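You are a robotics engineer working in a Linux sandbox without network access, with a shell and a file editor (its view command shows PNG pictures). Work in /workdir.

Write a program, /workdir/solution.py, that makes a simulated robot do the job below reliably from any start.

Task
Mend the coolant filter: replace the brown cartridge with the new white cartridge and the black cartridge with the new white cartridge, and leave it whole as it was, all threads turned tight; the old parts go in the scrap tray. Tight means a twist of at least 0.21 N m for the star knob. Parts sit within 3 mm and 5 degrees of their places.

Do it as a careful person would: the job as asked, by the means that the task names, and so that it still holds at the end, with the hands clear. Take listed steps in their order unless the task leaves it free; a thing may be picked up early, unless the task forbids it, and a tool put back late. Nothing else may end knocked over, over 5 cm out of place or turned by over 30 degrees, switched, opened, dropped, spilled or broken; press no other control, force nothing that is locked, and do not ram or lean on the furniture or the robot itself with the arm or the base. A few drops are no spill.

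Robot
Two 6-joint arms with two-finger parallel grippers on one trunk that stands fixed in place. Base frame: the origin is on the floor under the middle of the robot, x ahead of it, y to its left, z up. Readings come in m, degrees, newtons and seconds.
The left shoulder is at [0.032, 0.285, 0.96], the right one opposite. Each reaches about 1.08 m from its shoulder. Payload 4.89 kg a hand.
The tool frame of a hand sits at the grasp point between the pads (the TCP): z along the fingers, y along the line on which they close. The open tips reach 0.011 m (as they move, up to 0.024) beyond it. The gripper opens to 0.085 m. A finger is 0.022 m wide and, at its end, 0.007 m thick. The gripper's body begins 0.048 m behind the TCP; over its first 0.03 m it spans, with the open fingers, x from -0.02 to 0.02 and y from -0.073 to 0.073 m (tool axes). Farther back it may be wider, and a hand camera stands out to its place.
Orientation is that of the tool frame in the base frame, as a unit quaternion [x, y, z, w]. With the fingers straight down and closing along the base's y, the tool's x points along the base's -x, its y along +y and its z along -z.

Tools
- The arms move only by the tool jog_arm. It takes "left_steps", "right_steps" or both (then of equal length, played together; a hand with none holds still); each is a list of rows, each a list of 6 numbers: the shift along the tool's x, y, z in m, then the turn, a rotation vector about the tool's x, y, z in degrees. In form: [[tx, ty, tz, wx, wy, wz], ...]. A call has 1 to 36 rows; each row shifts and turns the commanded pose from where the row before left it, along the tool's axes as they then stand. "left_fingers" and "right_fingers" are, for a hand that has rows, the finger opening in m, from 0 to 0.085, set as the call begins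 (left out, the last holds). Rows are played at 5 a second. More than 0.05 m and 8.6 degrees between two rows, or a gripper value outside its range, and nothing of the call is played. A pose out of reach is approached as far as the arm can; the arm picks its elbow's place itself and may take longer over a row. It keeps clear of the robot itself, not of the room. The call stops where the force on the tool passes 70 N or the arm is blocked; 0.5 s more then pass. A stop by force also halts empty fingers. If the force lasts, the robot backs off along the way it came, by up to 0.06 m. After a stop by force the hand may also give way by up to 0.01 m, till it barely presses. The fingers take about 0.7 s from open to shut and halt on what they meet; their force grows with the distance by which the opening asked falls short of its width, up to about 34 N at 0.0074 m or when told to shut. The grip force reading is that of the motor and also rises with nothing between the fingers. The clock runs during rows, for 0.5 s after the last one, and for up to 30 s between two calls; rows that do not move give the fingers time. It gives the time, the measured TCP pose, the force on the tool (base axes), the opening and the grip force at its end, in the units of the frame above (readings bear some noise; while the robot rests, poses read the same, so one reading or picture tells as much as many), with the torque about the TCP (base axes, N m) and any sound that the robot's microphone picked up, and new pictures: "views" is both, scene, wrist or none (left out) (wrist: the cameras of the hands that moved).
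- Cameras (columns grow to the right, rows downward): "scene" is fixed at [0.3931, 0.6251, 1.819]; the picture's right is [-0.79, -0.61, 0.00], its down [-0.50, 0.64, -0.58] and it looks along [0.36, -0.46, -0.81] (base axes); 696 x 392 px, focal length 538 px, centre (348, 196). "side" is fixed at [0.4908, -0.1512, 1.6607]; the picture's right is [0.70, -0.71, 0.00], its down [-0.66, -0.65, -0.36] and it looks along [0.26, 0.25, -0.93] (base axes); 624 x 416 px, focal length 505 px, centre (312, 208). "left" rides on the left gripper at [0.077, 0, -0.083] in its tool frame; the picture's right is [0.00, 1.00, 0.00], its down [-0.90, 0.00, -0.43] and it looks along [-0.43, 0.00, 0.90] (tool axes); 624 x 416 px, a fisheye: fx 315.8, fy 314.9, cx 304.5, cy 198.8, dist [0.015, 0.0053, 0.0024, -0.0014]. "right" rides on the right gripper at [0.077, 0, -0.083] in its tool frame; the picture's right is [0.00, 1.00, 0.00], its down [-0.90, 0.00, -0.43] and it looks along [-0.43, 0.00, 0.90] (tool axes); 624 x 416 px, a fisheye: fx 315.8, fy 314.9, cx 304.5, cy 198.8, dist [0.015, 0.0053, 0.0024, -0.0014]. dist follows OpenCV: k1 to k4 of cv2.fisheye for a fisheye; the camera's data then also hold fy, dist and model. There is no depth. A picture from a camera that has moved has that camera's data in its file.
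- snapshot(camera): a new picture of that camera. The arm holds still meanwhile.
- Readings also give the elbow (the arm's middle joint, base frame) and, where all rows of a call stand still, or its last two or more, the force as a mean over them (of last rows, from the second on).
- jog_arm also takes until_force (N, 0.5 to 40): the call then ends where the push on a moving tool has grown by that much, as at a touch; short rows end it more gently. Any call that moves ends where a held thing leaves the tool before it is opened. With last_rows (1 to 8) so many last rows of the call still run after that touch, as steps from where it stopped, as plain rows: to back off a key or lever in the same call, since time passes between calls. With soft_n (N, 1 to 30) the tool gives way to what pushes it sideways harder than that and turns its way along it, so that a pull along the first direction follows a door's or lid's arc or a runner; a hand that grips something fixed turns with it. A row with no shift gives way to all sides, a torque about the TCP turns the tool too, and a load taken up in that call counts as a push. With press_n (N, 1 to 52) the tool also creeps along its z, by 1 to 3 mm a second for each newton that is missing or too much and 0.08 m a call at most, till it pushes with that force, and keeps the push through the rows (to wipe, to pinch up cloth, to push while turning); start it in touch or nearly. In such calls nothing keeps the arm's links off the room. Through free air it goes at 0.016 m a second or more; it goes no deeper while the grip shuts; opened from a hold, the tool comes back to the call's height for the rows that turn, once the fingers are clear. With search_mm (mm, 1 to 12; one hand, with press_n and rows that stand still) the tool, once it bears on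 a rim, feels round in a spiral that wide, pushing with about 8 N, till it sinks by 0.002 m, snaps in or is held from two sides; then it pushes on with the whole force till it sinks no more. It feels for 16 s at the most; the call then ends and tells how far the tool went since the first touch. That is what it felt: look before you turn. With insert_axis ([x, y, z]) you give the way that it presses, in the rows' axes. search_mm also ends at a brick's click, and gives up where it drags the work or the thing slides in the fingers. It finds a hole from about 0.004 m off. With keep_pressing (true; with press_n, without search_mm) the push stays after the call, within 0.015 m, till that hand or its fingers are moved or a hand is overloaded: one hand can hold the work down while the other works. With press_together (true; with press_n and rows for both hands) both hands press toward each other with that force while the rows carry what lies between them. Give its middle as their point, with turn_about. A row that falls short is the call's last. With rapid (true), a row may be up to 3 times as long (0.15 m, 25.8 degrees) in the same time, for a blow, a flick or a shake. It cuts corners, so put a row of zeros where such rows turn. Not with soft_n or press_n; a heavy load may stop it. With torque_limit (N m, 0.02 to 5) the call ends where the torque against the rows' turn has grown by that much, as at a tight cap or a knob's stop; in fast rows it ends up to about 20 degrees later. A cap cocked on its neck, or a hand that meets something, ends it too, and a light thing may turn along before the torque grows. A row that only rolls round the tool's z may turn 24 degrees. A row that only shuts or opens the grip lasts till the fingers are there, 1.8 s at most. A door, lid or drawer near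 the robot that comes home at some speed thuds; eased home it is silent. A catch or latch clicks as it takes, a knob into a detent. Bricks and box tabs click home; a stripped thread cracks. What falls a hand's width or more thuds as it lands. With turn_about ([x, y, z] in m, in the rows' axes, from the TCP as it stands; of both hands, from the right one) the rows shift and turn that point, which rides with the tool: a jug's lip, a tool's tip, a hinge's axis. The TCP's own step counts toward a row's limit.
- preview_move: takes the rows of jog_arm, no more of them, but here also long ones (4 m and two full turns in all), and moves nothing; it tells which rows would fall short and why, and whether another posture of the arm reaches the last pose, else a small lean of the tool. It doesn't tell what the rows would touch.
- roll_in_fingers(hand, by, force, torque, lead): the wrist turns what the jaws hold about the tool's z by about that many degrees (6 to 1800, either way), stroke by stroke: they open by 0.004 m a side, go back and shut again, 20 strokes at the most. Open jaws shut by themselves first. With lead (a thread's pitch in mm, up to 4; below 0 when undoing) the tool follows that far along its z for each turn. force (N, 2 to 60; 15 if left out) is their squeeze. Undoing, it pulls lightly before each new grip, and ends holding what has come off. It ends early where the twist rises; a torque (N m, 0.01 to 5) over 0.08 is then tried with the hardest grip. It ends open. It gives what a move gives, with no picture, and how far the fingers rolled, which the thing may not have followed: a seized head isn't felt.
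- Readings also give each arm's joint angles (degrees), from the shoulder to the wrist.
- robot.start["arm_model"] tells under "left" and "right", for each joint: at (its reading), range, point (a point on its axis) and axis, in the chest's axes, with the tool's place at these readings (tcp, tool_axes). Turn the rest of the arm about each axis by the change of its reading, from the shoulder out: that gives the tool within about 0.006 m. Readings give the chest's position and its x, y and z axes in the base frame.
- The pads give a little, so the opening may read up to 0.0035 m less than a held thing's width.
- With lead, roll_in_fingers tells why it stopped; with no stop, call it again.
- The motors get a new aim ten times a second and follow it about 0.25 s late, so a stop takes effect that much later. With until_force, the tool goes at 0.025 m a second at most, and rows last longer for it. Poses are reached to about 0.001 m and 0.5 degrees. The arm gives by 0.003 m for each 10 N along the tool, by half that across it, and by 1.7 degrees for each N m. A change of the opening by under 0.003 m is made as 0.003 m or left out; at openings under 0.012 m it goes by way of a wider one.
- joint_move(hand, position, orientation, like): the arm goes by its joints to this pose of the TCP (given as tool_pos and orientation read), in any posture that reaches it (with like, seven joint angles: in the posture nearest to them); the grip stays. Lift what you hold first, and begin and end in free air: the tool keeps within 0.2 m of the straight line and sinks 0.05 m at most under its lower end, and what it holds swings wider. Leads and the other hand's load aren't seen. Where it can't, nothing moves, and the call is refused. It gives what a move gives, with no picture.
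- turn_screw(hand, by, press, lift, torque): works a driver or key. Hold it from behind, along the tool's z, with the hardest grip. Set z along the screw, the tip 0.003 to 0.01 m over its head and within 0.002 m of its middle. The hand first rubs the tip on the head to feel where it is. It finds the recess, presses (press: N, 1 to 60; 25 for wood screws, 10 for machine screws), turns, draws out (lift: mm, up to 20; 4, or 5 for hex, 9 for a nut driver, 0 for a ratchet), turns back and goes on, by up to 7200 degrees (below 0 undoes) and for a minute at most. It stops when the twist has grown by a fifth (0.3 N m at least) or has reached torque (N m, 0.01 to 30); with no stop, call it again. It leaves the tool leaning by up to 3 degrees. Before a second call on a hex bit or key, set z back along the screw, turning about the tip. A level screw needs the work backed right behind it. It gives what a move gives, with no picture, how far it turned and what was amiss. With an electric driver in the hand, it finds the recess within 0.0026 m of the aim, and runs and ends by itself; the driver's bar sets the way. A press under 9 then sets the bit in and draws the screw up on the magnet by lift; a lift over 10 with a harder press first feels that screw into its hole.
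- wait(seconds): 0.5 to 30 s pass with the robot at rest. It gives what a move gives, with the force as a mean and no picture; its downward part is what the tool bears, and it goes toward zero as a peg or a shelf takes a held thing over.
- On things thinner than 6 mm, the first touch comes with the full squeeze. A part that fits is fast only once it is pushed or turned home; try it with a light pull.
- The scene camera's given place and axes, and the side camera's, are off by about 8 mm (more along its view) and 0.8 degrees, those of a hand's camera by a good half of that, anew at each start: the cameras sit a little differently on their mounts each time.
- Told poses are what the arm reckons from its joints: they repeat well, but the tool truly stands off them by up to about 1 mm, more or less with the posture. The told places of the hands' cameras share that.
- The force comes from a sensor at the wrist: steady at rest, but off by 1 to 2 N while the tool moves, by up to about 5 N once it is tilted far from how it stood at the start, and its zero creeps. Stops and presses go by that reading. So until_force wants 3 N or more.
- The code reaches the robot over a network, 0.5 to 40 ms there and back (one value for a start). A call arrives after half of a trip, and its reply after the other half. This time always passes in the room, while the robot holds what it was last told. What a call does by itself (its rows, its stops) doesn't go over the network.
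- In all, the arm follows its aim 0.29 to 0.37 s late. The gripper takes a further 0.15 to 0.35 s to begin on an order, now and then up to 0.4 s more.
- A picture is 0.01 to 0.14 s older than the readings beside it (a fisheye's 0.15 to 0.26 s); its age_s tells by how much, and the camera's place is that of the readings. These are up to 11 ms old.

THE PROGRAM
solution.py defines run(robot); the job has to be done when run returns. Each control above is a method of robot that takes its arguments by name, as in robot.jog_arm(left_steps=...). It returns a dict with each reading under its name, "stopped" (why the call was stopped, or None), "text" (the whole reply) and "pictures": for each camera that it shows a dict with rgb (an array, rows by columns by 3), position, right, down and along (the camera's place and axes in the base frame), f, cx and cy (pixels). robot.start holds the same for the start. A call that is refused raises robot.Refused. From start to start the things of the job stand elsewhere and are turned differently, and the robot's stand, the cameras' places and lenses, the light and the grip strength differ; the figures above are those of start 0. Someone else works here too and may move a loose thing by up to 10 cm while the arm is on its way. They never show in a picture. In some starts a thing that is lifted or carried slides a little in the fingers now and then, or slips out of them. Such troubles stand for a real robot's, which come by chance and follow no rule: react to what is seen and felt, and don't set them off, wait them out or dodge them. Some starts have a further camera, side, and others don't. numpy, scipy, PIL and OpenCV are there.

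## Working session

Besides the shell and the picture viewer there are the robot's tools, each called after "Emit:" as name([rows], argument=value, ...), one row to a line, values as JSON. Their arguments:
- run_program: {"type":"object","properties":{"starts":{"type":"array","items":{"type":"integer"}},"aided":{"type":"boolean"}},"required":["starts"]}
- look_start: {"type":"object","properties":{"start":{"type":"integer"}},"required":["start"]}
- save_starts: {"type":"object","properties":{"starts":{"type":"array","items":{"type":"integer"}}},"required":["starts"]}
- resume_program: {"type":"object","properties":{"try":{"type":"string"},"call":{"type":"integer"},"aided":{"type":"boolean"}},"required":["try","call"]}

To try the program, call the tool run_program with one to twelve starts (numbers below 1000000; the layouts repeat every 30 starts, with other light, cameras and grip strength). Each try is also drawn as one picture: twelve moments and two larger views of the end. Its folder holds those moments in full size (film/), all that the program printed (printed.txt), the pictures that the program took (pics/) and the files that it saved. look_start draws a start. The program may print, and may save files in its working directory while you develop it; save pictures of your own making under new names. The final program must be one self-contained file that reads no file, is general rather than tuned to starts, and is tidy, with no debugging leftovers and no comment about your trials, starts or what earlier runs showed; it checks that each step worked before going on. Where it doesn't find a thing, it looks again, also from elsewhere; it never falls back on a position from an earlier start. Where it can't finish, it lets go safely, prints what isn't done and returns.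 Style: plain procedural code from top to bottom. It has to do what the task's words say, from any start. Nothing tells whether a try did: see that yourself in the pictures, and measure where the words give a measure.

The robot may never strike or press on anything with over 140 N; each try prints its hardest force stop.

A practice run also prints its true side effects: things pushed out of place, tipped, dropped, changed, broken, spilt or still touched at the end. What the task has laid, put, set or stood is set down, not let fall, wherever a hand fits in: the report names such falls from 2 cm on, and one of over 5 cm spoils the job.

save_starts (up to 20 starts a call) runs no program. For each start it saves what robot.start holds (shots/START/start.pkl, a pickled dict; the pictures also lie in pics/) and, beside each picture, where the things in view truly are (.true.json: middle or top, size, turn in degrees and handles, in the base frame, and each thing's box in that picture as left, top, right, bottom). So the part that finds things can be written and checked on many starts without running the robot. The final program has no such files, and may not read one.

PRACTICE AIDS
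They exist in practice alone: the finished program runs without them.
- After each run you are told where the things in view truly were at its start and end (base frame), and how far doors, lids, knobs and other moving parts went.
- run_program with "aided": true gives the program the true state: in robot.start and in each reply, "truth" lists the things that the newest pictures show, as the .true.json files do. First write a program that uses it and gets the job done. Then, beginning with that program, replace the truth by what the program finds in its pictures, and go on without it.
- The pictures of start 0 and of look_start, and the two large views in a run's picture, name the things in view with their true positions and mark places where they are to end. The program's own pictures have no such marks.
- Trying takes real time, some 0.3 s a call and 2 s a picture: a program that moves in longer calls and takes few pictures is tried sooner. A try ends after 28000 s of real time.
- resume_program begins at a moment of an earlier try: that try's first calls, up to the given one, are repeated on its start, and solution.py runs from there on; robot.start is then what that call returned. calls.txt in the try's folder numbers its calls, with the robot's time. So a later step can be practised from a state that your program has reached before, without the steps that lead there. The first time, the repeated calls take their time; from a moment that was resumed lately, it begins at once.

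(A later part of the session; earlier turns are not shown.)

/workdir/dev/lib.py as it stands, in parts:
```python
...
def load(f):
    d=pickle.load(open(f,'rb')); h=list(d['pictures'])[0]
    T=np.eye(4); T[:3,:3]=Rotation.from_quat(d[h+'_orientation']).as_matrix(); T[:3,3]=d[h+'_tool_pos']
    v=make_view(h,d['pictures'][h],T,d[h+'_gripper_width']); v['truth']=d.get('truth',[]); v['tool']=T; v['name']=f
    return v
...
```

View /workdir/v/a.png

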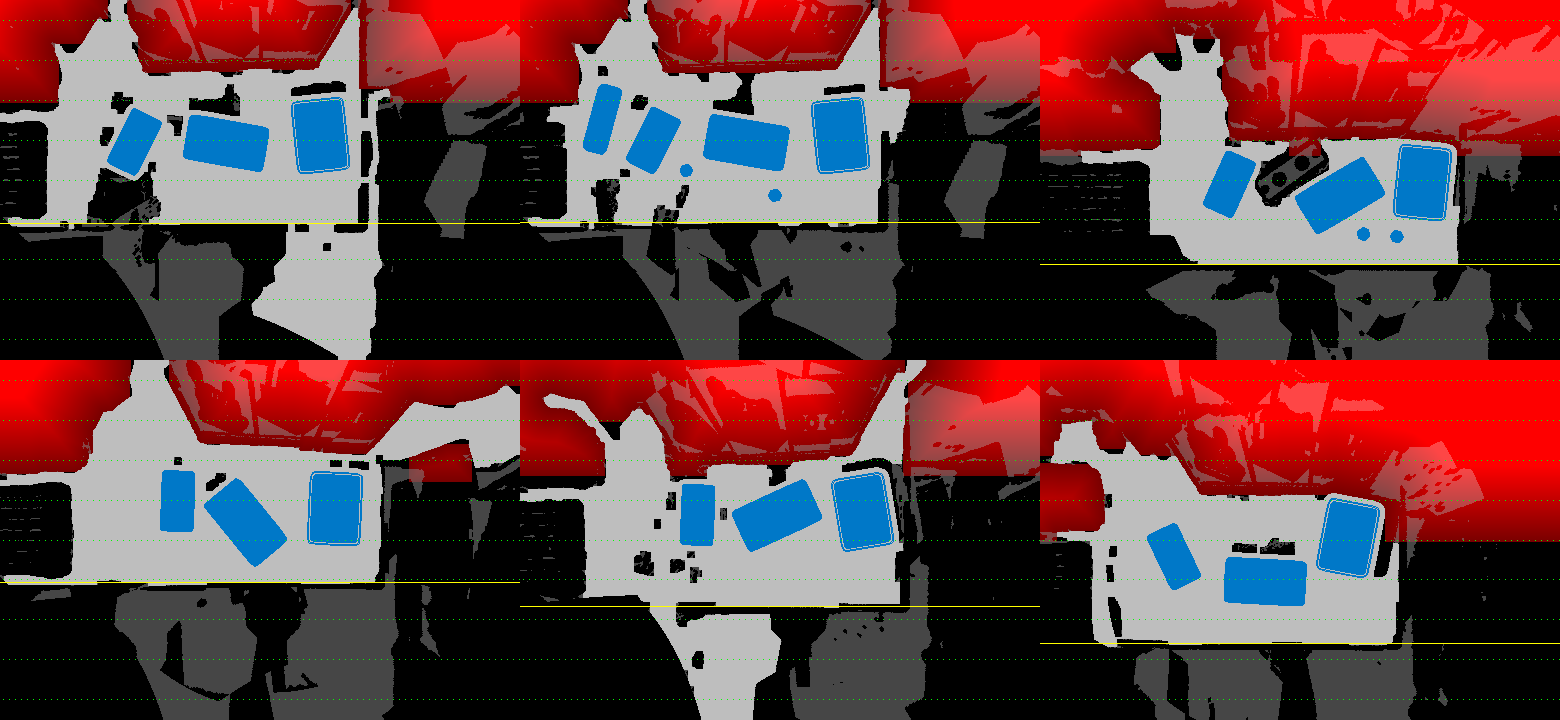

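```bash
cd /workdir && for s in 42 35; do echo == $s; n=$(grep -n "> hand_over" runs/023_start$s/log.txt | head -1 | cut -d: -f1); tail -n +$((n+17)) runs/023_start$s/log.txt | grep -v "confirm\|best_fit\|'views\|plan lid" | cut -c1-260 | head -n 24 ; done; python3 - <<'EOF'
import pickle,glob
for f in sorted(glob.glob('/workdir/runs/023_start42/v*.pkl')):
    d=pickle.load(open(f,'rb'))
    if 406<d['t']<408: print(d['text'][:1500].split('truth')[0])
EOF
```

```text
== 42
 407.0 c183 . > set_down lid r:0.058:[-0.0191 0.0002 -0.0044 y-179.6 t45.2] [0.6925 0.2729 0.7633 y165.9 t180.0]
 408.1 c184 .. r 8 {} [0.7063 0.2326 0.9307 y-27.9 t139.7] F [-0.2, 1.3, -0.8] Tz -0.15 w 0.0581 
 408.9 c185 .. r 2 {} [0.7062 0.2326 0.9309 y-27.9 t139.7] F [-0.3, 1.3, -0.6] Tz -0.15 w 0.0581 
 409.7 c186 .. r 2 {} [0.7062 0.2326 0.9309 y-27.9 t139.7] F [-0.1, 1.3, -0.9] Tz -0.16 w 0.0581 
 410.5 c187 .. r 2 {} [0.7062 0.2326 0.9309 y-27.9 t139.7] F [-0.3, 1.2, -1.1] Tz -0.15 w 0.0581 
 411.3 c188 .. r 2 {} [0.7062 0.2326 0.9309 y-27.9 t139.7] F [0.1, 1.3, -0.9] Tz -0.16 w 0.0581 
 412.4 c189 .. r 10 {'until_force': 4} [0.7063 0.2326 0.9268 y-27.9 t139.7] F [0.0, 1.5, -0.7] Tz -0.16 w 0.0581 
 412.4 c189 ..  lower right 0.0260 = 0.0219  q cpu0.0
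 414.4 c190 .. r 1 {} [0.7053 0.2322 0.9268 y-27.9 t139.7] F [-0.6, 1.4, -0.8] Tz -0.14 w 0.0785  heard: thud
 415.4 c191 .. r 2 {} [0.7058 0.2322 0.9614 y-27.9 t139.7] F [-0.1, 1.5, -0.8] Tz -0.15 w 0.0785 
 416.2 c192 .. > find lid
 422.4 c193 ... r 26 {} [0.5492 -0.3597 1.0299 y171.4 t179.8] F [0.4, 0.3, 0.0] Tz -0.03 w 0.0785 
 425.2 c194 ... l 10 {} [0.6921 0.2723 0.9797 y-91.3 t179.4] F [-0.7, 0.7, 0.4] Tz 0.01 w 0.0851 
 429.1 c196 ... l 11 {} [0.6923 0.2726 0.9797 y178.7 t179.9] F [-0.7, 0.8, 0.2] Tz 0.02 w 0.0851 
 433.1 c198 ... l 11 {} [0.6925 0.2726 0.9798 y88.7 t180.0] F [-0.6, 0.2, 0.3] Tz -0.01 w 0.0851 
 433.9 c199 ... > inspect lid [0.7174 0.1973 0.7522]
 452.2 c200 .... l 4 {} [0.7129 0.1677 0.8795 y82.5 t179.8] F [-0.4, 0.4, 1.0] Tz 0.02 w 0.0851 
 456.1 c202 .... l 11 {} [0.7474 0.1934 0.8800 y172.5 t179.9] F [-0.7, 0.5, 0.3] Tz 0.01 w 0.0851 
 460.0 c204 .... l 11 {} [0.7209 0.2275 0.8794 y-97.5 t179.8] F [0.0, -0.3, 0.5] Tz 0.01 w 0.0851 
 460.8 c205 ... < inspect = (0.6488,[0.7165 0.1971 0.7663 y-151.6 t180.0])  q 0.70 0.40 0.37 0.27 cpu15.7
 460.8 c205  > fit lid [0.0000 0.0000 0.0820 y0.0 t0.0] T:housing:1 0.0240
 460.8 c205 . > turn_lid_over
 460.8 c205 .. > put_on_table lid
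Stopped: there is no way to take the lid to a free place. Not done: open the housing, replace the brown cartridge, replace the black cartridge, put the lid back, tighten the first knob, tighten the second knob.
== 35
 414.4 c174 . > set_down lid r:0.058:[0.0194 0.0003 -0.0042 y-0.0 t44.5] [0.7496 0.1337 0.7633 y90.0 t180.0]
 415.6 c175 .. r 1 {} [0.7499 0.1536 0.7794 y90.0 t135.2] F [1.5, 0.7, 1.7] Tz 0.15 w 0.058 
 416.5 c176 .. r 1 {} [0.7498 0.1536 0.7793 y90.0 t135.2] F [1.6, 0.7, 1.8] Tz 0.16 w 0.058 
 417.3 c177 .. r 1 {} [0.7501 0.1525 0.7795 y90.0 t135.2] F [1.5, 1.1, 1.5] Tz 0.16 w 0.058 
 418.2 c178 .. r 1 {} [0.7503 0.1542 0.7790 y90.0 t135.2] F [1.4, 1.0, 1.6] Tz 0.14 w 0.058 
 419.0 c179 .. r 1 {} [0.7494 0.1529 0.7791 y90.0 t135.2] F [1.3, 0.8, 1.6] Tz 0.13 w 0.058 
 420.4 c180 .. r 10 {'until_force': 4} [0.7505 0.1528 0.7685 y90.1 t135.1] F [1.9, 1.1, 2.0] Tz 0.21 w 0.058 stopped in row 5 (right hand): the force on the tool changed by as much as was asked; the commanded 
 420.4 c180 ..  lower right 0.0260 = 0.0154  q cpu0.0
 422.6 c181 .. r 1 {} [0.7499 0.1526 0.7677 y90.1 t135.6] F [1.7, 0.8, 1.3] Tz 0.17 w 0.0784 
 423.7 c182 .. r 2 {} [0.7496 0.1526 0.8020 y90.1 t135.6] F [1.7, 1.1, 1.4] Tz 0.15 w 0.0784 
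 424.5 c183  > fit lid [0.0000 0.0000 0.0820 y0.0 t0.0] T:housing:1 0.0240
 424.5 c183 . > turn_lid_over
 424.5 c183 .. > take lid l:0.058:[0.0188 0.0000 -0.0012 y0.0 t45.0]
 429.5 c184 ... r 19 {} [0.5507 -0.3605 1.0288 y171.1 t179.4] F [0.3, 0.1, 0.5] Tz -0.01 w 0.0784 
 433.1 c185 ... l 14 {} [0.7498 0.1539 0.8089 y90.1 t134.9] F [2.7, 0.6, 2.9] Tz 0.28 w 0.0784 
 435.1 c187 ... l 1 {} [0.7499 0.1506 0.7906 y90.3 t135.0] F [2.8, 0.3, 2.6] Tz 0.29 w 0.0784 
 435.9 c188 ... l 1 {} [0.7505 0.1513 0.7906 y90.3 t135.0] F [2.8, 0.1, 3.2] Tz 0.28 w 0.0784 
 436.8 c189 ... l 1 {} [0.7498 0.1504 0.7903 y90.3 t135.0] F [3.0, 0.3, 2.9] Tz 0.29 w 0.0784 
 437.6 c190 ... l 1 {} [0.7495 0.1514 0.7907 y90.3 t135.0] F [2.9, 0.1, 2.9] Tz 0.29 w 0.0784 
 438.5 c191 ... l 1 {} [0.7503 0.1513 0.7903 y90.3 t135.0] F [2.7, 0.3, 3.0] Tz 0.28 w 0.0784 
 440.3 c192 ... l 6 {'until_force': 6} [0.7489 0.1512 0.7657 y89.8 t135.0] F [3.0, 0.4, 3.2] Tz 0.32 w 0.0784 
 442.4 c193 ... l 1 {} [0.7490 0.1511 0.7659 y89.9 t135.0] F [3.4, 0.2, 3.2] Tz 0.31 w 0.058 
 442.4 c193 .. < take = True [0.7500 0.1322 0.7639 y90.1 t180.0] ERR [ 1.  -1.8 -2.1] Ty90.0 Tt180 q 0.64 cpu0.4
 443.7 c194 .. l 3 {'until_force': 8} [0.7496 0.1507 0.7794 y89.9 t134.9] F [3.1, 0.4, 0.0] Tz 0.32 w 0.058 
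t: 407.0
left_tool_pos: [0.5499, 0.3596, 1.0301]
left_orientation: [-0.077, 0.997, 0.0, 0.001]
left_force: [-0.3, -0.1, 0.8]
left_mean force: [-0.39, 0.04, 0.71]
left_ft_torque: [-0.01, -0.02, -0.01]
left_gripper_width: 0.0851
left_gripper_force: 0.0
left_joint angles: [-8.7, -0.1, 0.0, 106.8, 106.8, 90.0, 0.1]
left_elbow: [0.0599, 0.4129, 1.385]
right_tool_pos: [0.7059, 0.2325, 0.9327]
right_orientation: [0.92, -0.187, 0.343, -0.036]
right_force: [-0.2, 1.3, -0.9]
right_mean force: [0.0, 1.37, -0.87]
right_ft_torque: [-0.1, -0.18, -0.16]
right_gripper_width: 0.0581
right_gripper_force: 39.7
right_joint angles: [44.4, 57.1, 0.0, 51.0, 136.8, 119.7, -120.4]
right_elbow: [0.3099, -0.1651, 1.1911]
right joints allow a turn about the tool's z of: [290.0, -50.0]
chest position: [0.0002, -0.0002, 0.9602]
chest axes: [[1.0, 0.0, -0.0001], [0.0, 1.0, 0.0], [0.0001, 0.0, 1.0]]
```

```bash
cd /workdir; cat mk.sh; wc -l src/*; ls runs | tail -20; cat src/a_head.py src/e_arms.py
```

```text
#!/bin/bash
# ./mk.sh            -> clean solution.py ;  ./mk.sh dev/log.py [more] -> with instrumentation
cd /workdir; cat src/*.py "$@" > solution.py; python3 -m py_compile solution.py && wc -l solution.py
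   64 src/a_head.py
  129 src/b_shapes.py
  136 src/c_pictures.py
  133 src/d_search.py
  128 src/e_arms.py
  187 src/f_table.py
  218 src/g_look.py
  312 src/h_handle.py
  231 src/i_job.py
 1538 total
019_start8
019_start9
020_start30
020_start32
020_start34
020_start38
020_start39
020_start41
021_start33
021_start36
021_start42
021_start45
021_start47
021_start50
021_start53
021_start59
022_start35
022_start42
023_start35
023_start42
"""Replace both cartridges of the coolant filter, working from the wrist cameras and the wrist force."""
from collections import namedtuple
from functools import lru_cache

import cv2
import numpy as np
from scipy.spatial.transform import Rotation

TABLE = 0.74
UP = np.array([0.0, 0.0, 1.0])


# ---------------------------------------------------------------- frames

def frame(place=(0, 0, 0), turn=(0, 0, 0)):
    """A 4 x 4 pose from a place (m) and a rotation vector (degrees)."""
    pose = np.eye(4)
    pose[:3, :3] = Rotation.from_rotvec(turn, degrees=True).as_matrix()
    pose[:3, 3] = place
    return pose


def apply(poses, points):
    """Points carried by one pose, or by each of many."""
    places = poses[:3, 3] if poses.ndim == 2 else poses[..., None, :3, 3]
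    return points @ np.swapaxes(poses[..., :3, :3], -1, -2) + places


def nudged(pose, change):
    """The pose shifted (m) and turned about its own origin (degrees), both in base axes."""
    result = frame(pose[:3, 3] + change[:3], change[3:])
    result[:3, :3] = result[:3, :3] @ pose[:3, :3]
    return result


def lifted(pose, height):
    return frame(height * UP) @ pose


def unit(vectors):
    return vectors / (np.linalg.norm(vectors, axis=-1, keepdims=True) + 1e-12)


def heading(pose):
    return np.degrees(np.arctan2(pose[1, 0], pose[0, 0]))


def tilt(poses):
    return np.degrees(np.arccos(np.clip(poses[..., 2, 2], -1, 1)))


def gap(pose, other):
    return np.linalg.norm((pose - other)[:3, 3])


def about_the_same(pose, other):
    return gap(pose, other) < 0.008 and np.abs(pose - other)[:3, :3].max() < 0.15


def turned(angles):
    """Poses at the origin, turned about the upright axis."""
    return np.array([frame(turn=angle * UP) for angle in angles])


# ---------------------------------------------------------------- moving the arms

class Trouble(Exception):
    """The job cannot go on."""


link = {}
HANDS = ('left', 'right')
STILL = [0.0] * 6
FULL_STRETCH, FULL_ROLL, WRIST_RADIUS = 0.8145, 160, 0.075


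def reading(hand, name):
    return link['reply'][f'{hand}_{name}']


def tool(hand):
    return frame(reading(hand, 'tool_pos'), Rotation.from_quat(reading(hand, 'orientation')).as_rotvec(degrees=True))


def posture(hand, poses):
    """For tool poses: the arm's stretch (m), the wrist's roll (degrees) and the normal of the arm's plane."""
    side, way = 1 if hand == 'left' else -1, poses[..., :3, 2]
    wrist = poses[..., :3, 3] - 0.242 * way - [0.06, 0.42 * side, 0.96]
    swing = np.arctan2(wrist[..., 1], wrist[..., 0]) + side * np.arcsin(0.134 / np.hypot(wrist[..., 0], wrist[..., 1]))
    normal = np.stack([-np.sin(swing), np.cos(swing), 0 * swing], -1)
    outward = unit(np.cross(way, normal))
    span = wrist - 0.1 * outward
    stretch = np.linalg.norm(np.cross(span, normal), axis=-1)
    roll = np.arctan2(-np.sum(outward * poses[..., :3, 1], -1), -np.sum(outward * poses[..., :3, 0], -1))
    return stretch, np.degrees(roll), normal


def wrist_joints(hand, poses):
    """For tool poses, the middles of the wrist's three joints."""
    way, normal = poses[..., :3, 2], posture(hand, poses)[2]
    last = poses[..., :3, 3] - 0.242 * way
    second = last - 0.1 * unit(np.cross(way, normal))
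    return np.stack([last, second, second + (0.127 if hand == 'left' else -0.127) * normal], -2)


def pointing(hand, place, way, roll):
    """The tool pose at a place, with the fingers pointing a given way and the wrist at a given roll."""
    pose = frame(place)
    pose[:3, 2] = unit(way)
    normal = posture(hand, pose)[2]
    pose[:3, 0] = unit(np.cross(normal, way))
    pose[:3, 1] = np.cross(pose[:3, 2], pose[:3, 0])
    return pose @ frame(turn=(0, 0, -roll))


def within_reach(hand, pose):
    """The pose, leaned outward about the TCP as far as the arm needs."""
    for _ in range(100):
        stretch, _, normal = posture(hand, pose)
        if stretch <= FULL_STRETCH:
            break
        pose = nudged(pose, np.r_[0, 0, 0, -normal / 2])
    return pose


def row_between(start, end):
    step = np.linalg.inv(start) @ end
    return [*step[:3, 3].tolist(), *Rotation.from_matrix(step[:3, :3]).as_rotvec(degrees=True).tolist()]


def play(hand, rows, fingers=None, **options):
    """Play rows on one arm. Returns why they were stopped, or None."""
    if fingers is not None:
        options[f'{hand}_fingers'] = float(fingers)
    for first in range(0, len(rows), 36):
        link['reply'] = link['robot'].jog_arm(**{f'{hand}_steps': rows[first:first + 36]}, **options)
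        if link['reply']['stopped']:
            break
    return link['reply']['stopped']


def line(hand, start, end, count):
    """Poses along a straight line that never roll the wrist across its stop."""
    first, last = posture(hand, np.array([start, end]))[1]
    blends = [(start + share * (end - start), first + share * (last - first)) for share in np.linspace(0, 1, count + 1)]
    return [pointing(hand, blend[:3, 3], blend[:3, 2], roll) for blend, roll in blends]


def move(hand, poses, pace=0.04, **options):
    """Go through poses in straight lines, at most pace (m) in a row."""
    rows, start = [], tool(hand)
    for end in poses:
        count = max(1, int(np.ceil(np.linalg.norm((end - start)[:3, 3]) / pace)))
        while True:
            path = line(hand, start, end, count)
            leg = [row_between(a, b) for a, b in zip(path, path[1:])]
            turn = np.linalg.norm(np.array(leg)[:, 3:], axis=1).max()
            if turn < 8.4:
                break
            count = int(np.ceil(count * turn / 8.3))
        rows += leg + [STILL]
        start = end
    return play(hand, rows[:-1], **options)


def shift(hand, offset, pace=0.03, **options):
    """Shift the tool by an offset in base axes, without turning it."""
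    count = max(1, int(np.ceil(np.linalg.norm(offset) / pace)))
    return play(hand, [[*(offset @ tool(hand)[:3, :3] / count).tolist(), 0.0, 0.0, 0.0]] * count, **options)


def twist(hand, degrees, rise=0.0, pace=23.5, fingers=None, **options):
    """Roll the tool (anticlockwise from above is positive) while it rises; the fingers get time to move first."""
    count = max(1, int(np.ceil(abs(degrees) / pace)))
    rows = [[0.0, 0.0, -float(rise) / count, 0.0, 0.0, -float(degrees) / count]] * count
    return play(hand, rows if fingers is None else [STILL] * 4 + rows, fingers, **options)


def wrist_roll(hand):
    return posture(hand, tool(hand))[1]


def set_fingers(hand, opening):
    play(hand, [STILL], fingers=opening)


def pull(hand):
    """How hard the resting tool is being held down (N)."""
    link['reply'] = link['robot'].wait(seconds=0.5)
    return -reading(hand, 'mean force')[2]
```

```bash
cd /workdir; cat src/f_table.py src/g_look.py
```

```text
# ---------------------------------------------------------------- what stands where on the table

FIXTURES = ('housing', 'tray', 'stand')
KNOBS, WHITES = ('first knob', 'second knob'), ('first white cartridge', 'second white cartridge')
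SHAPES = {'housing': HOUSING, 'tray': TRAY, 'stand': STAND, 'lid': LID, 'brown cartridge': BROWN, 'black cartridge': BLACK,
          **dict.fromkeys(KNOBS, KNOB), **dict.fromkeys(WHITES, WHITE)}
RIDERS = {'housing': {'lid': LID_SEAT}, 'stand': dict(zip(WHITES, SOCKETS))}
ALL_TURNS = turned(range(0, 360, 15))
CELL, MAP_ORIGIN, MAP_SIZE = 0.0025, np.array([0.35, -0.65]), (360, 520)
MAP_POINTS = np.dstack([*(np.indices(MAP_SIZE) * CELL + MAP_ORIGIN[:, None, None]), np.full(MAP_SIZE, TABLE)])
where = {}
kept_clear = []
bare = np.zeros(MAP_SIZE, bool)


def others(*names):
    return [(SHAPES[name], pose) for name, pose in where.items() if name not in names]


def middle(name):
    return apply(where[name], middle_of(SHAPES[name]))


def cells(points):
    index = np.clip(np.rint((points[..., :2] - MAP_ORIGIN) / CELL), 0, np.array(MAP_SIZE) - 1).astype(np.int32)
    return index[..., 0], index[..., 1]


def height_map(things, margin=0.0):
    """The height of the things' tops over each cell of the table, widened by a margin."""
    heights = np.full(MAP_SIZE, TABLE, np.float32)
    for shape, pose in things:
        for solid in shape:
            points, layer = apply(pose, corners(solid)), np.zeros_like(heights)
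            hull = cv2.convexHull(np.c_[cells(points)[::-1]])
            if solid.wall:
                cv2.polylines(layer, [hull], True, float(points[:, 2].max()))
            else:
                cv2.fillConvexPoly(layer, hull, float(points[:, 2].max()))
            heights = np.maximum(heights, layer)
    return cv2.dilate(heights, cv2.getStructuringElement(cv2.MORPH_ELLIPSE, (2 * round(margin / CELL) + 1,) * 2))


def sunk(heights, poses, points):
    """For each pose, how far the points that it carries reach under the height map."""
    points = apply(poses, points)
    return (heights[cells(points)] - points[..., 2]).max(-1)


def wrist_sunk(heights, hand, poses):
    """For each tool pose, how far the wrist reaches under a height map that is widened by the wrist's girth."""
    joints = wrist_joints(hand, poses)
    return (np.maximum(heights[cells(joints)], TABLE + 0.03) + WRIST_RADIUS - joints[..., 2]).max(-1)


def stances(name, tilts, step):
    """Orientations of a thing at the given tilts, toward all sides; of those that look alike, only one."""
    period = {KNOB: 60, WHITE: 1, BROWN: 1, BLACK: 1}.get(SHAPES[name], 180)
    first = heading(where.get(name, np.eye(4))) - 90
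    found = []
    for angle in tilts:
        level = angle in (0, 180)
        for side in range(0, period if level else 360, step):
            for spin in range(0, 1 if level else period, 30):
                found.append(frame(turn=(first + side) * UP) @ frame(turn=(0, angle, 0)) @ frame(turn=spin * UP))
    return np.array(found)


def laid_out(name, turns, centre, radius, spacing, things=(), flat=False):
    """Each orientation at each grid point round a centre, let down onto the things; if flat, onto what is under its middle."""
    steps = np.arange(-(radius // spacing), radius // spacing + 1) * spacing
    grid = np.stack(np.meshgrid(steps, steps), -1).reshape(-1, 2)
    grid = grid[np.linalg.norm(grid, axis=1) <= radius] + centre[:2]
    poses = np.tile(np.float32(turns), (len(grid), 1, 1, 1))
    poses[..., :3, 3] = np.c_[grid, np.zeros(len(grid))][:, None] - (turns[:, :3, :3] @ middle_of(SHAPES[name]))
    poses = poses.reshape(-1, 4, 4)
    heights, points = height_map(things), hull_of(SHAPES[name]).astype(np.float32)
    if flat:
        lowest = apply(turns, points)[..., 2].min(1)
        poses[:, 2, 3] = (heights[cells(grid)][:, None] - lowest).ravel()
        return poses
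    for first in range(0, len(poses), 20000):
        poses[first:first + 20000, 2, 3] += sunk(heights, poses[first:first + 20000], points)
    return poses


def note_bare_table(view):
    """Mark the cells that a picture shows as bare or as covered; those that it does not show stay as they were."""
    shown = view['clear'].copy()
    for shape, pose in others():
        for solid in shape:
            cv2.fillConvexPoly(shown, cv2.convexHull(project(view, apply(pose, corners(solid))).astype(np.int32)), 0)
    colour = cv2.GaussianBlur(view['colour'], (0, 0), 1.5)
    light = colour.mean(2)
    steep = np.hypot(*np.gradient(light)) / (light + 0.1)
    plain = (steep < 0.014) & (light > 0.55) & (np.ptp(colour, axis=2) < 0.15 * light)
    pixels = project(view, MAP_POINTS)
    rays = unit(camera_of(view)[:3, 3] - MAP_POINTS)
    known = (sample(cv2.erode(shown, np.ones((15, 15))), pixels) > 0.9) & (rays[..., 2] > 0.5)
    bare[known] = sample(cv2.erode(plain.astype(np.float32), np.ones((3, 3))), pixels)[known] > 0.9


def known_table():
    """The cells that are known to be table: under the things, or seen bare in one piece with their surroundings."""
    under, around = (height_map(others(), margin) > TABLE + 0.001 for margin in (0.012, 0.03))
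    plain = cv2.morphologyEx(np.uint8(bare), cv2.MORPH_OPEN, np.ones((5, 5)))
    _, patches = cv2.connectedComponents(plain, connectivity=4)
    contact = np.bincount(patches[around], minlength=patches.max() + 1)
    return cv2.morphologyEx(np.uint8(under | (patches > 0) & (contact[patches] > 100)), cv2.MORPH_CLOSE, np.ones((7, 7)))


def front_edge():
    """The map's row at the table's front edge: the last before the fixtures that is not bare for much of its length."""
    columns = slice(*sorted(cells(middle(name))[1] for name in ('tray', 'stand')))
    free = height_map(others(), 0.012)[:, columns] < TABLE + 0.001
    marked = cv2.dilate(np.uint8(~bare), np.ones((3, 1)))[:, columns] * free
    first = min(cells(apply(where[name], hull_of(SHAPES[name])))[0].min() for name in FIXTURES)
    return np.flatnonzero((marked.sum(1) > 0.5 * free.sum(1))[:first]).max(initial=0)


def backdrop():
    """A height map that takes all wide unknown ground behind the housing for a board that leans away, as the leaflet does."""
    behind = MAP_POINTS[..., 0] > (where['housing'][0, 3] + 0.1 if 'housing' in where else np.inf)
    unknown = cv2.morphologyEx(np.uint8(behind & (known_table() == 0)), cv2.MORPH_OPEN, np.ones((25, 25)))
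    return TABLE + np.minimum(1.4 * CELL * cv2.distanceTransform(unknown, cv2.DIST_L2, 5), 0.27)


def obstacles(name, margin):
    """The height map of all but the named thing."""
    return np.maximum(height_map(others(name), margin), backdrop())


def free_places(name, turns):
    """Poses for a part on the bare table, and their costs: near is good, as is room to things and to the table's rim."""
    table = known_table()
    table[:front_edge()] = 0
    table[(MAP_POINTS[..., 1] - middle('tray')[1]) * (middle('stand') - middle('tray'))[1] < 0] = 0
    empty = np.uint8(height_map(others(name) + kept_clear) < TABLE + 0.001)
    poses = laid_out(name, turns, middle(name), 0.45, 0.02)
    footprint = cells(apply(poses, hull_of(SHAPES[name])))
    rim_room, room = (cv2.distanceTransform(area, cv2.DIST_L2, 5)[footprint].min(1) * CELL for area in (table, empty))
    cost = np.linalg.norm((poses - where[name])[:, :2, 3], axis=1) - 3 * np.minimum(rim_room, 0.05) - 5 * np.minimum(room, 0.04)
    usable = (rim_room > 0.012) & (room > 0.018)
    return poses[usable].astype(float), 30 * cost[usable]


def rides_on(name, base):
    """Whether a part is in or over the housing, the tray or the stand."""
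    offset = apply(np.linalg.inv(where[base]), middle(name))
    return (np.abs(offset[:2]) < [SHAPES[base][0].half_x, SHAPES[base][0].half_y]).all()


def relocate(name, pose):
    """Take note of a thing's pose. A fixture stands flat on the table, and takes along what rides on it."""
    if name in FIXTURES:
        pose = frame((*pose[:2, 3], TABLE), heading(pose) * UP)
        for part in [part for part in where if part not in FIXTURES and name in where and rides_on(part, name)]:
            where[part] = pose @ np.linalg.inv(where[name]) @ where[part]
    where[name] = pose


def sits_at(name, seat, base='housing', slack=0.002):
    """Whether a part is believed to be on a seat of a fixture, or by at most some slack above it."""
    offset = np.linalg.inv(where[base] @ seat) @ where[name]
    askew = abs((heading(offset) + 90) % 180 - 90) if name == 'lid' else 0
    return np.hypot(*offset[:2, 3]) < 0.003 and -0.005 < offset[2, 3] < slack and max(tilt(offset), askew) < 4


def buried(name, pose):
    """Whether a pose would put a part deep into the table, the backdrop or another thing."""
    points, centre = apply(pose, hull_of(SHAPES[name])), apply(pose, middle_of(SHAPES[name]))
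    for other in where.keys() - {name}:
        local = apply(np.linalg.inv(where[other]), points)
        depth = -distance_to(SHAPES[other], local)
        for hollow in {'housing': BORES, 'stand': SOCKETS}.get(other, ()):
            depth = np.where(np.linalg.norm(local[:, :2] - hollow[:2, 3], axis=1) < 0.025, hollow[2, 3] - local[:, 2], depth)
        if depth.max() > 0.008 or (other not in FIXTURES and np.linalg.norm(middle(other) - centre) < 0.016):
            return True
    return points[:, 2].min() < TABLE - 0.008 or backdrop()[cells(centre)] > centre[2] + 0.045


def stands_on_table(name):
    """Whether a part stands upright on the table; the lid may also lie on its back."""
    level = tilt(where[name]) < 5 or (name == 'lid' and tilt(where[name]) > 175)
    return level and middle(name)[2] < TABLE + middle_of(SHAPES[name])[2] + 0.004


# ---------------------------------------------------------------- going about and looking

SURVEY = [(0.78, 0.18), (0.78, -0.18), (0.62, 0.1), (0.62, -0.15), (0.86, 0.28), (0.86, -0.28), (0.72, 0.42), (0.88, 0.05)]
RESTING = (0.003, 0.003, 0.001, 0, 0, 6)
ANYHOW = (0.003, 0.003, 0.004, 8, 8, 8)
SURE, LIKELY = 0.42, 0.3
out_at_work, just_found = set(), set()


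@lru_cache(None)
def hand_points(opening, closed):
    """Points on the lower faces of the hand, in the tool frame, as it shuts from one opening to another."""
    inner, tip = opening / 2, fingertip(closed)
    levels = [(0.011, inner, inner + 0.007, tip), (0.011, inner, inner + 0.014, tip - 0.02),
              (0.018, inner, inner + 0.028, tip - 0.04), (0.02, 0.0, 0.073, -0.048), (0.04, 0.0, 0.06, -0.078),
              (0.05, 0.0, 0.05, -0.16)]
    points = [(x, side * y, z) for half, near, far, z in levels for side in (-1, 1)
              for x in np.linspace(-half, half, 4) for y in np.linspace(near, far, 2 + int((far - near) / 0.02))]
    return np.array(points + [(x, y, -0.07) for x in (0.055, 0.08, 0.105) for y in (-0.025, 0, 0.025)])


def travel(hand, goal, load=None, **options):
    """Go to a pose, rising only as far as the hand and its load need to pass over the things on the way."""
    for other in out_at_work - {hand}:
        withdraw(other)
    out_at_work.add(hand)
    start, opening = tool(hand), max(round(reading(hand, 'gripper_width'), 3), options.get('fingers', 0))
    points = hand_points(min(opening, 0.085), 0.0)
    if load:
        points = np.r_[points, apply(np.linalg.inv(start) @ where[load], hull_of(SHAPES[load]))]
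    path = np.array(line(hand, start, goal, 40))
    rise = np.maximum(sunk(obstacles(load, 0.008), path, points) + 0.014, wrist_sunk(obstacles(load, 0.06), hand, path))
    level = np.max(path[:, 2, 3] + rise)
    corners_of_way = [lifted(pose, level - pose[2, 3]) for pose in (start, goal) if pose[2, 3] < level - 0.002]
    move(hand, [within_reach(hand, pose) for pose in (*corners_of_way, goal)], 0.025 if load else 0.042, **options)
    if load:
        where[load] = tool(hand) @ np.linalg.inv(start) @ where[load]


def withdraw(hand):
    """Lift a hand and take it out of the other's way."""
    now = tool(hand)
    aside = pointing(hand, (0.55, 0.36 if hand == 'left' else -0.36, 1.03), -UP, 0)
    move(hand, [within_reach(hand, lifted(now, max(0.0, 0.94 - now[2, 3]))), aside], 0.042)
    out_at_work.discard(hand)


def nearer_hand(place):
    return 'left' if place[1] > 0 else 'right'


def look(hand):
    """A view from where the hand stands."""
    play(hand, [STILL], views='wrist')
    view = make_view(hand, link['reply']['pictures'][hand], tool(hand), reading(hand, 'gripper_width'))
    note_bare_table(view)
    return view


def look_at(hand, place, height, roll=0.0, load=None, back=0.0):
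    """A view with the TCP over a place, at a height above the floor; back brings the camera more nearly over the place."""
    goal = pointing(hand, (*place[:2], height), -UP, roll) @ frame((-back, 0, 0))
    rise = max(sunk(obstacles(load, 0.008), goal, hand_points(0.085, 0.0)) + 0.014, 0.0)
    travel(hand, lifted(goal, rise), load, **({} if load else {'fingers': 0.085}))
    return look(hand)


def as_it_stands(name):
    """The shape to fit for a thing, with the large parts that still sit on it, and the things that may hide it."""
    riders = {part: seat for part, seat in RIDERS.get(name, {}).items() if part not in where or sits_at(part, seat, name)}
    return sum((mounted(SHAPES[part], seat) for part, seat in riders.items()), SHAPES[name]), others(name, *riders)


def best_fit(name, poses, views, freedom):
    """The best fit of a thing from the given poses that is possible, with its quality."""
    shape, blockers = as_it_stands(name)
    fits = [fit for fit in search(shape, poses, views, freedom, blockers) if name in FIXTURES or not buried(name, fit[1])]
    return fits[0] if fits else (0.0, poses[0])


def confirm(name, views):
    """Correct a resting thing's pose from pictures, also if it has been pushed aside. False if it is not seen."""
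    (shape, blockers), before = as_it_stands(name), where[name]
    pose = refine(shape, before, views, RESTING, blockers)
    rating = quality(shape, pose, views, blockers)
    if rating < SURE and tilt(before) < 3:
        poses = laid_out(name, stances(name, [0], 10), before[:3, 3], 0.13, 0.004)
        poses[:, 2, 3] = before[2, 3]
        found = best_fit(name, poses, views, RESTING)
        if found[0] > (rating if gap(found[1], before) < 0.008 else max(SURE, rating + 0.1)):
            rating, pose = found
    if rating > LIKELY:
        relocate(name, pose)
    return rating > LIKELY


def survey(names, load=None, hand=None):
    """Find fixtures, looking from one place after another."""
    missing = list(names)
    for place in SURVEY:
        view = look_at(hand or nearer_hand(place), place, 1.03, load=load)
        for name in list(missing):
            poses = laid_out(name, stances(name, [0], 10), np.array(place), 0.36, 0.008)
            rating, pose = best_fit(name, poses, [view], (0.005, 0.005, 0.004, 0, 0, 5))
            if rating > SURE:
                relocate(name, pose)
                missing.remove(name)
        if not missing:
            return
    raise Trouble(f'the {" and the ".join(missing)} cannot be found')


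def fit_mount(hand, views):
    """The housing's pose, fitted together with the camera's mount. Each picture is first fitted alone, for a start."""
    mount[hand] = np.eye(4)
    poses = laid_out('housing', stances('housing', [0], 5), middle('housing'), 0.04, 0.004)
    alone = [best_fit('housing', poses, [view], (0.003, 0.003, 0.005, 0, 0, 3))[1] for view in views]
    effects = np.concatenate([np.c_[np.eye(3, 2), -view['camera'][:3, :3]] for view in views])
    x, y, *offset = np.linalg.lstsq(effects, np.concatenate([pose[:3, 3] - TABLE * UP for pose in alone]))[0]
    mount[hand] = frame(offset)
    shape, blockers = as_it_stands('housing')
    pose = frame((x, y, TABLE), heading(alone[1]) * UP)
    return refine(shape, pose, views, (0.01, 0.01, 0, 0, 0, 3), blockers, (8, 8, 5, 3, 2, 2), calibrate=True)


def calibrate(hand):
    """Fit a camera's mount to the housing as seen with the wrist at three rolls. Returns the views."""
    for skew in (0, 20, -20):
        views = [look_at(hand, where['housing'][:3, 3] + offset, height, roll + skew)
                 for offset, height, roll in ((-0.05, 1.0, -110), (0.0, 0.93, 0), (0.0, 0.93, 110))]
        pose, (shape, blockers) = fit_mount(hand, views), as_it_stands('housing')
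        if min(quality(shape, pose, [view], blockers) for view in views) > LIKELY:
            relocate('housing', pose)
            return views
        mount[hand] = np.eye(4)
        survey(['housing'])
    raise Trouble(f'the {hand} camera does not show the housing clearly')


def seats_for(name):
    """The poses in which a part can sit on the housing or in the stand."""
    if name in KNOBS:
        return [where['housing'] @ lifted(seat, height) @ turn for seat in KNOB_SEATS for height in (0, 0.003, THREAD_LENGTH)
                for turn in turned(range(0, 60, 12))]
    if name == 'lid':
        return [where['housing'] @ LID_SEAT]
    return [where['housing'] @ bore for bore in BORES] + [where['stand'] @ socket for socket in SOCKETS]


def locate(name, views, place, radius, spacing, step, enough=1.0):
    """The best fit of a lost part near a place: on a seat, else resting flat, unless it clearly leans on something."""
    shape, things = SHAPES[name], others()
    seated = [refine(shape, seat, views, RESTING, things) for seat in seats_for(name)
              if np.linalg.norm(seat[:2, 3] - place[:2]) < radius + 0.02]
    fits = [max([(0.0, np.eye(4))] + [(quality(shape, pose, views, things), pose) for pose in seated
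                                       if not buried(name, pose)], key=lambda fit: fit[0])]
    resting = stances(name, (0, 73, 90, 180) if name in KNOBS else (0, 90, 180), step)
    fits.append(best_fit(name, laid_out(name, resting, place, radius, spacing, things, flat=True), views, RESTING))
    if fits[1][0] < enough:
        leaning = stances(name, (12, 30, 50, 70, 90, 110, 135, 160), step)
        fits.append(best_fit(name, laid_out(name, leaning, place, radius, 1.6 * spacing, things), views, ANYHOW))
    return fits[np.argmax([rating * favour for (rating, _), favour in zip(fits, (1.4, 1.28, 1))])]


def inspect(name, place):
    """The best fit of a lost part at a place, looked at closely from three sides."""
    top = height_map(others(), 0.08)[cells(place)]
    views = [look_at(nearer_hand(place), place, max(top + 0.05, place[2] + 0.09), roll, back=0.03) for roll in (-90, 0, 90)]
    return locate(name, views, place, 0.03, 0.003, 10)


def find(name):
    """Search for a part that is not where it was believed to be: near there first, then all over the table."""
    last, best = middle(name), (LIKELY, None)
    lengthwise = where.pop(name)[:3, 0]
    for place in [last, *sorted(SURVEY, key=lambda place: np.linalg.norm(place - last[:2]))]:
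        views = [look_at(nearer_hand(place), place, 0.98, roll) for roll in (90, 0, -90)]
        for base in FIXTURES:
            if np.linalg.norm(middle(base)[:2] - place[:2]) < 0.2:
                confirm(base, views)
        rating, pose = locate(name, views, np.array(place), 0.2, 0.005, 20, enough=0.5)
        if rating > LIKELY:
            best = max(best, inspect(name, apply(pose, middle_of(SHAPES[name]))), key=lambda fit: fit[0])
        if best[0] > SURE:
            break
    if best[1] is None:
        raise Trouble(f'the {name} cannot be found')
    where[name] = max(best[1] @ turned((0, 180)), key=lambda pose: pose[:3, 0] @ lengthwise)
    just_found.add(name)


def see_again(name, hand):
    """Look at a part from where the hand is, and search for it if it is gone. True if it has stayed in its place."""
    before, view, trusted = where[name], look(hand), name in just_found
    just_found.discard(name)
    for base in FIXTURES:
        if rides_on(name, base):
            confirm(base, [view])
    if not confirm(name, [view]) and not trusted:
        find(name)
        return False
    return about_the_same(where[name], before)


def is_seated(name, seat, hand):
    """Look whether a part has come to sit on its seat of the housing, and where it is if not."""
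    for roll in (None, 0):
        view = look(hand) if roll is None else look_at(hand, middle(name), 0.93, roll)
        confirm('housing', [view])
        pose = refine(SHAPES[name], where[name], [view], (0.001, 0.001, 0.003, 1, 1, 4), others(name))
        if quality(SHAPES[name], pose, [view], others(name)) > LIKELY:
            where[name] = pose
            if sits_at(name, seat):
                return True
    find(name)
    return sits_at(name, seat)
```

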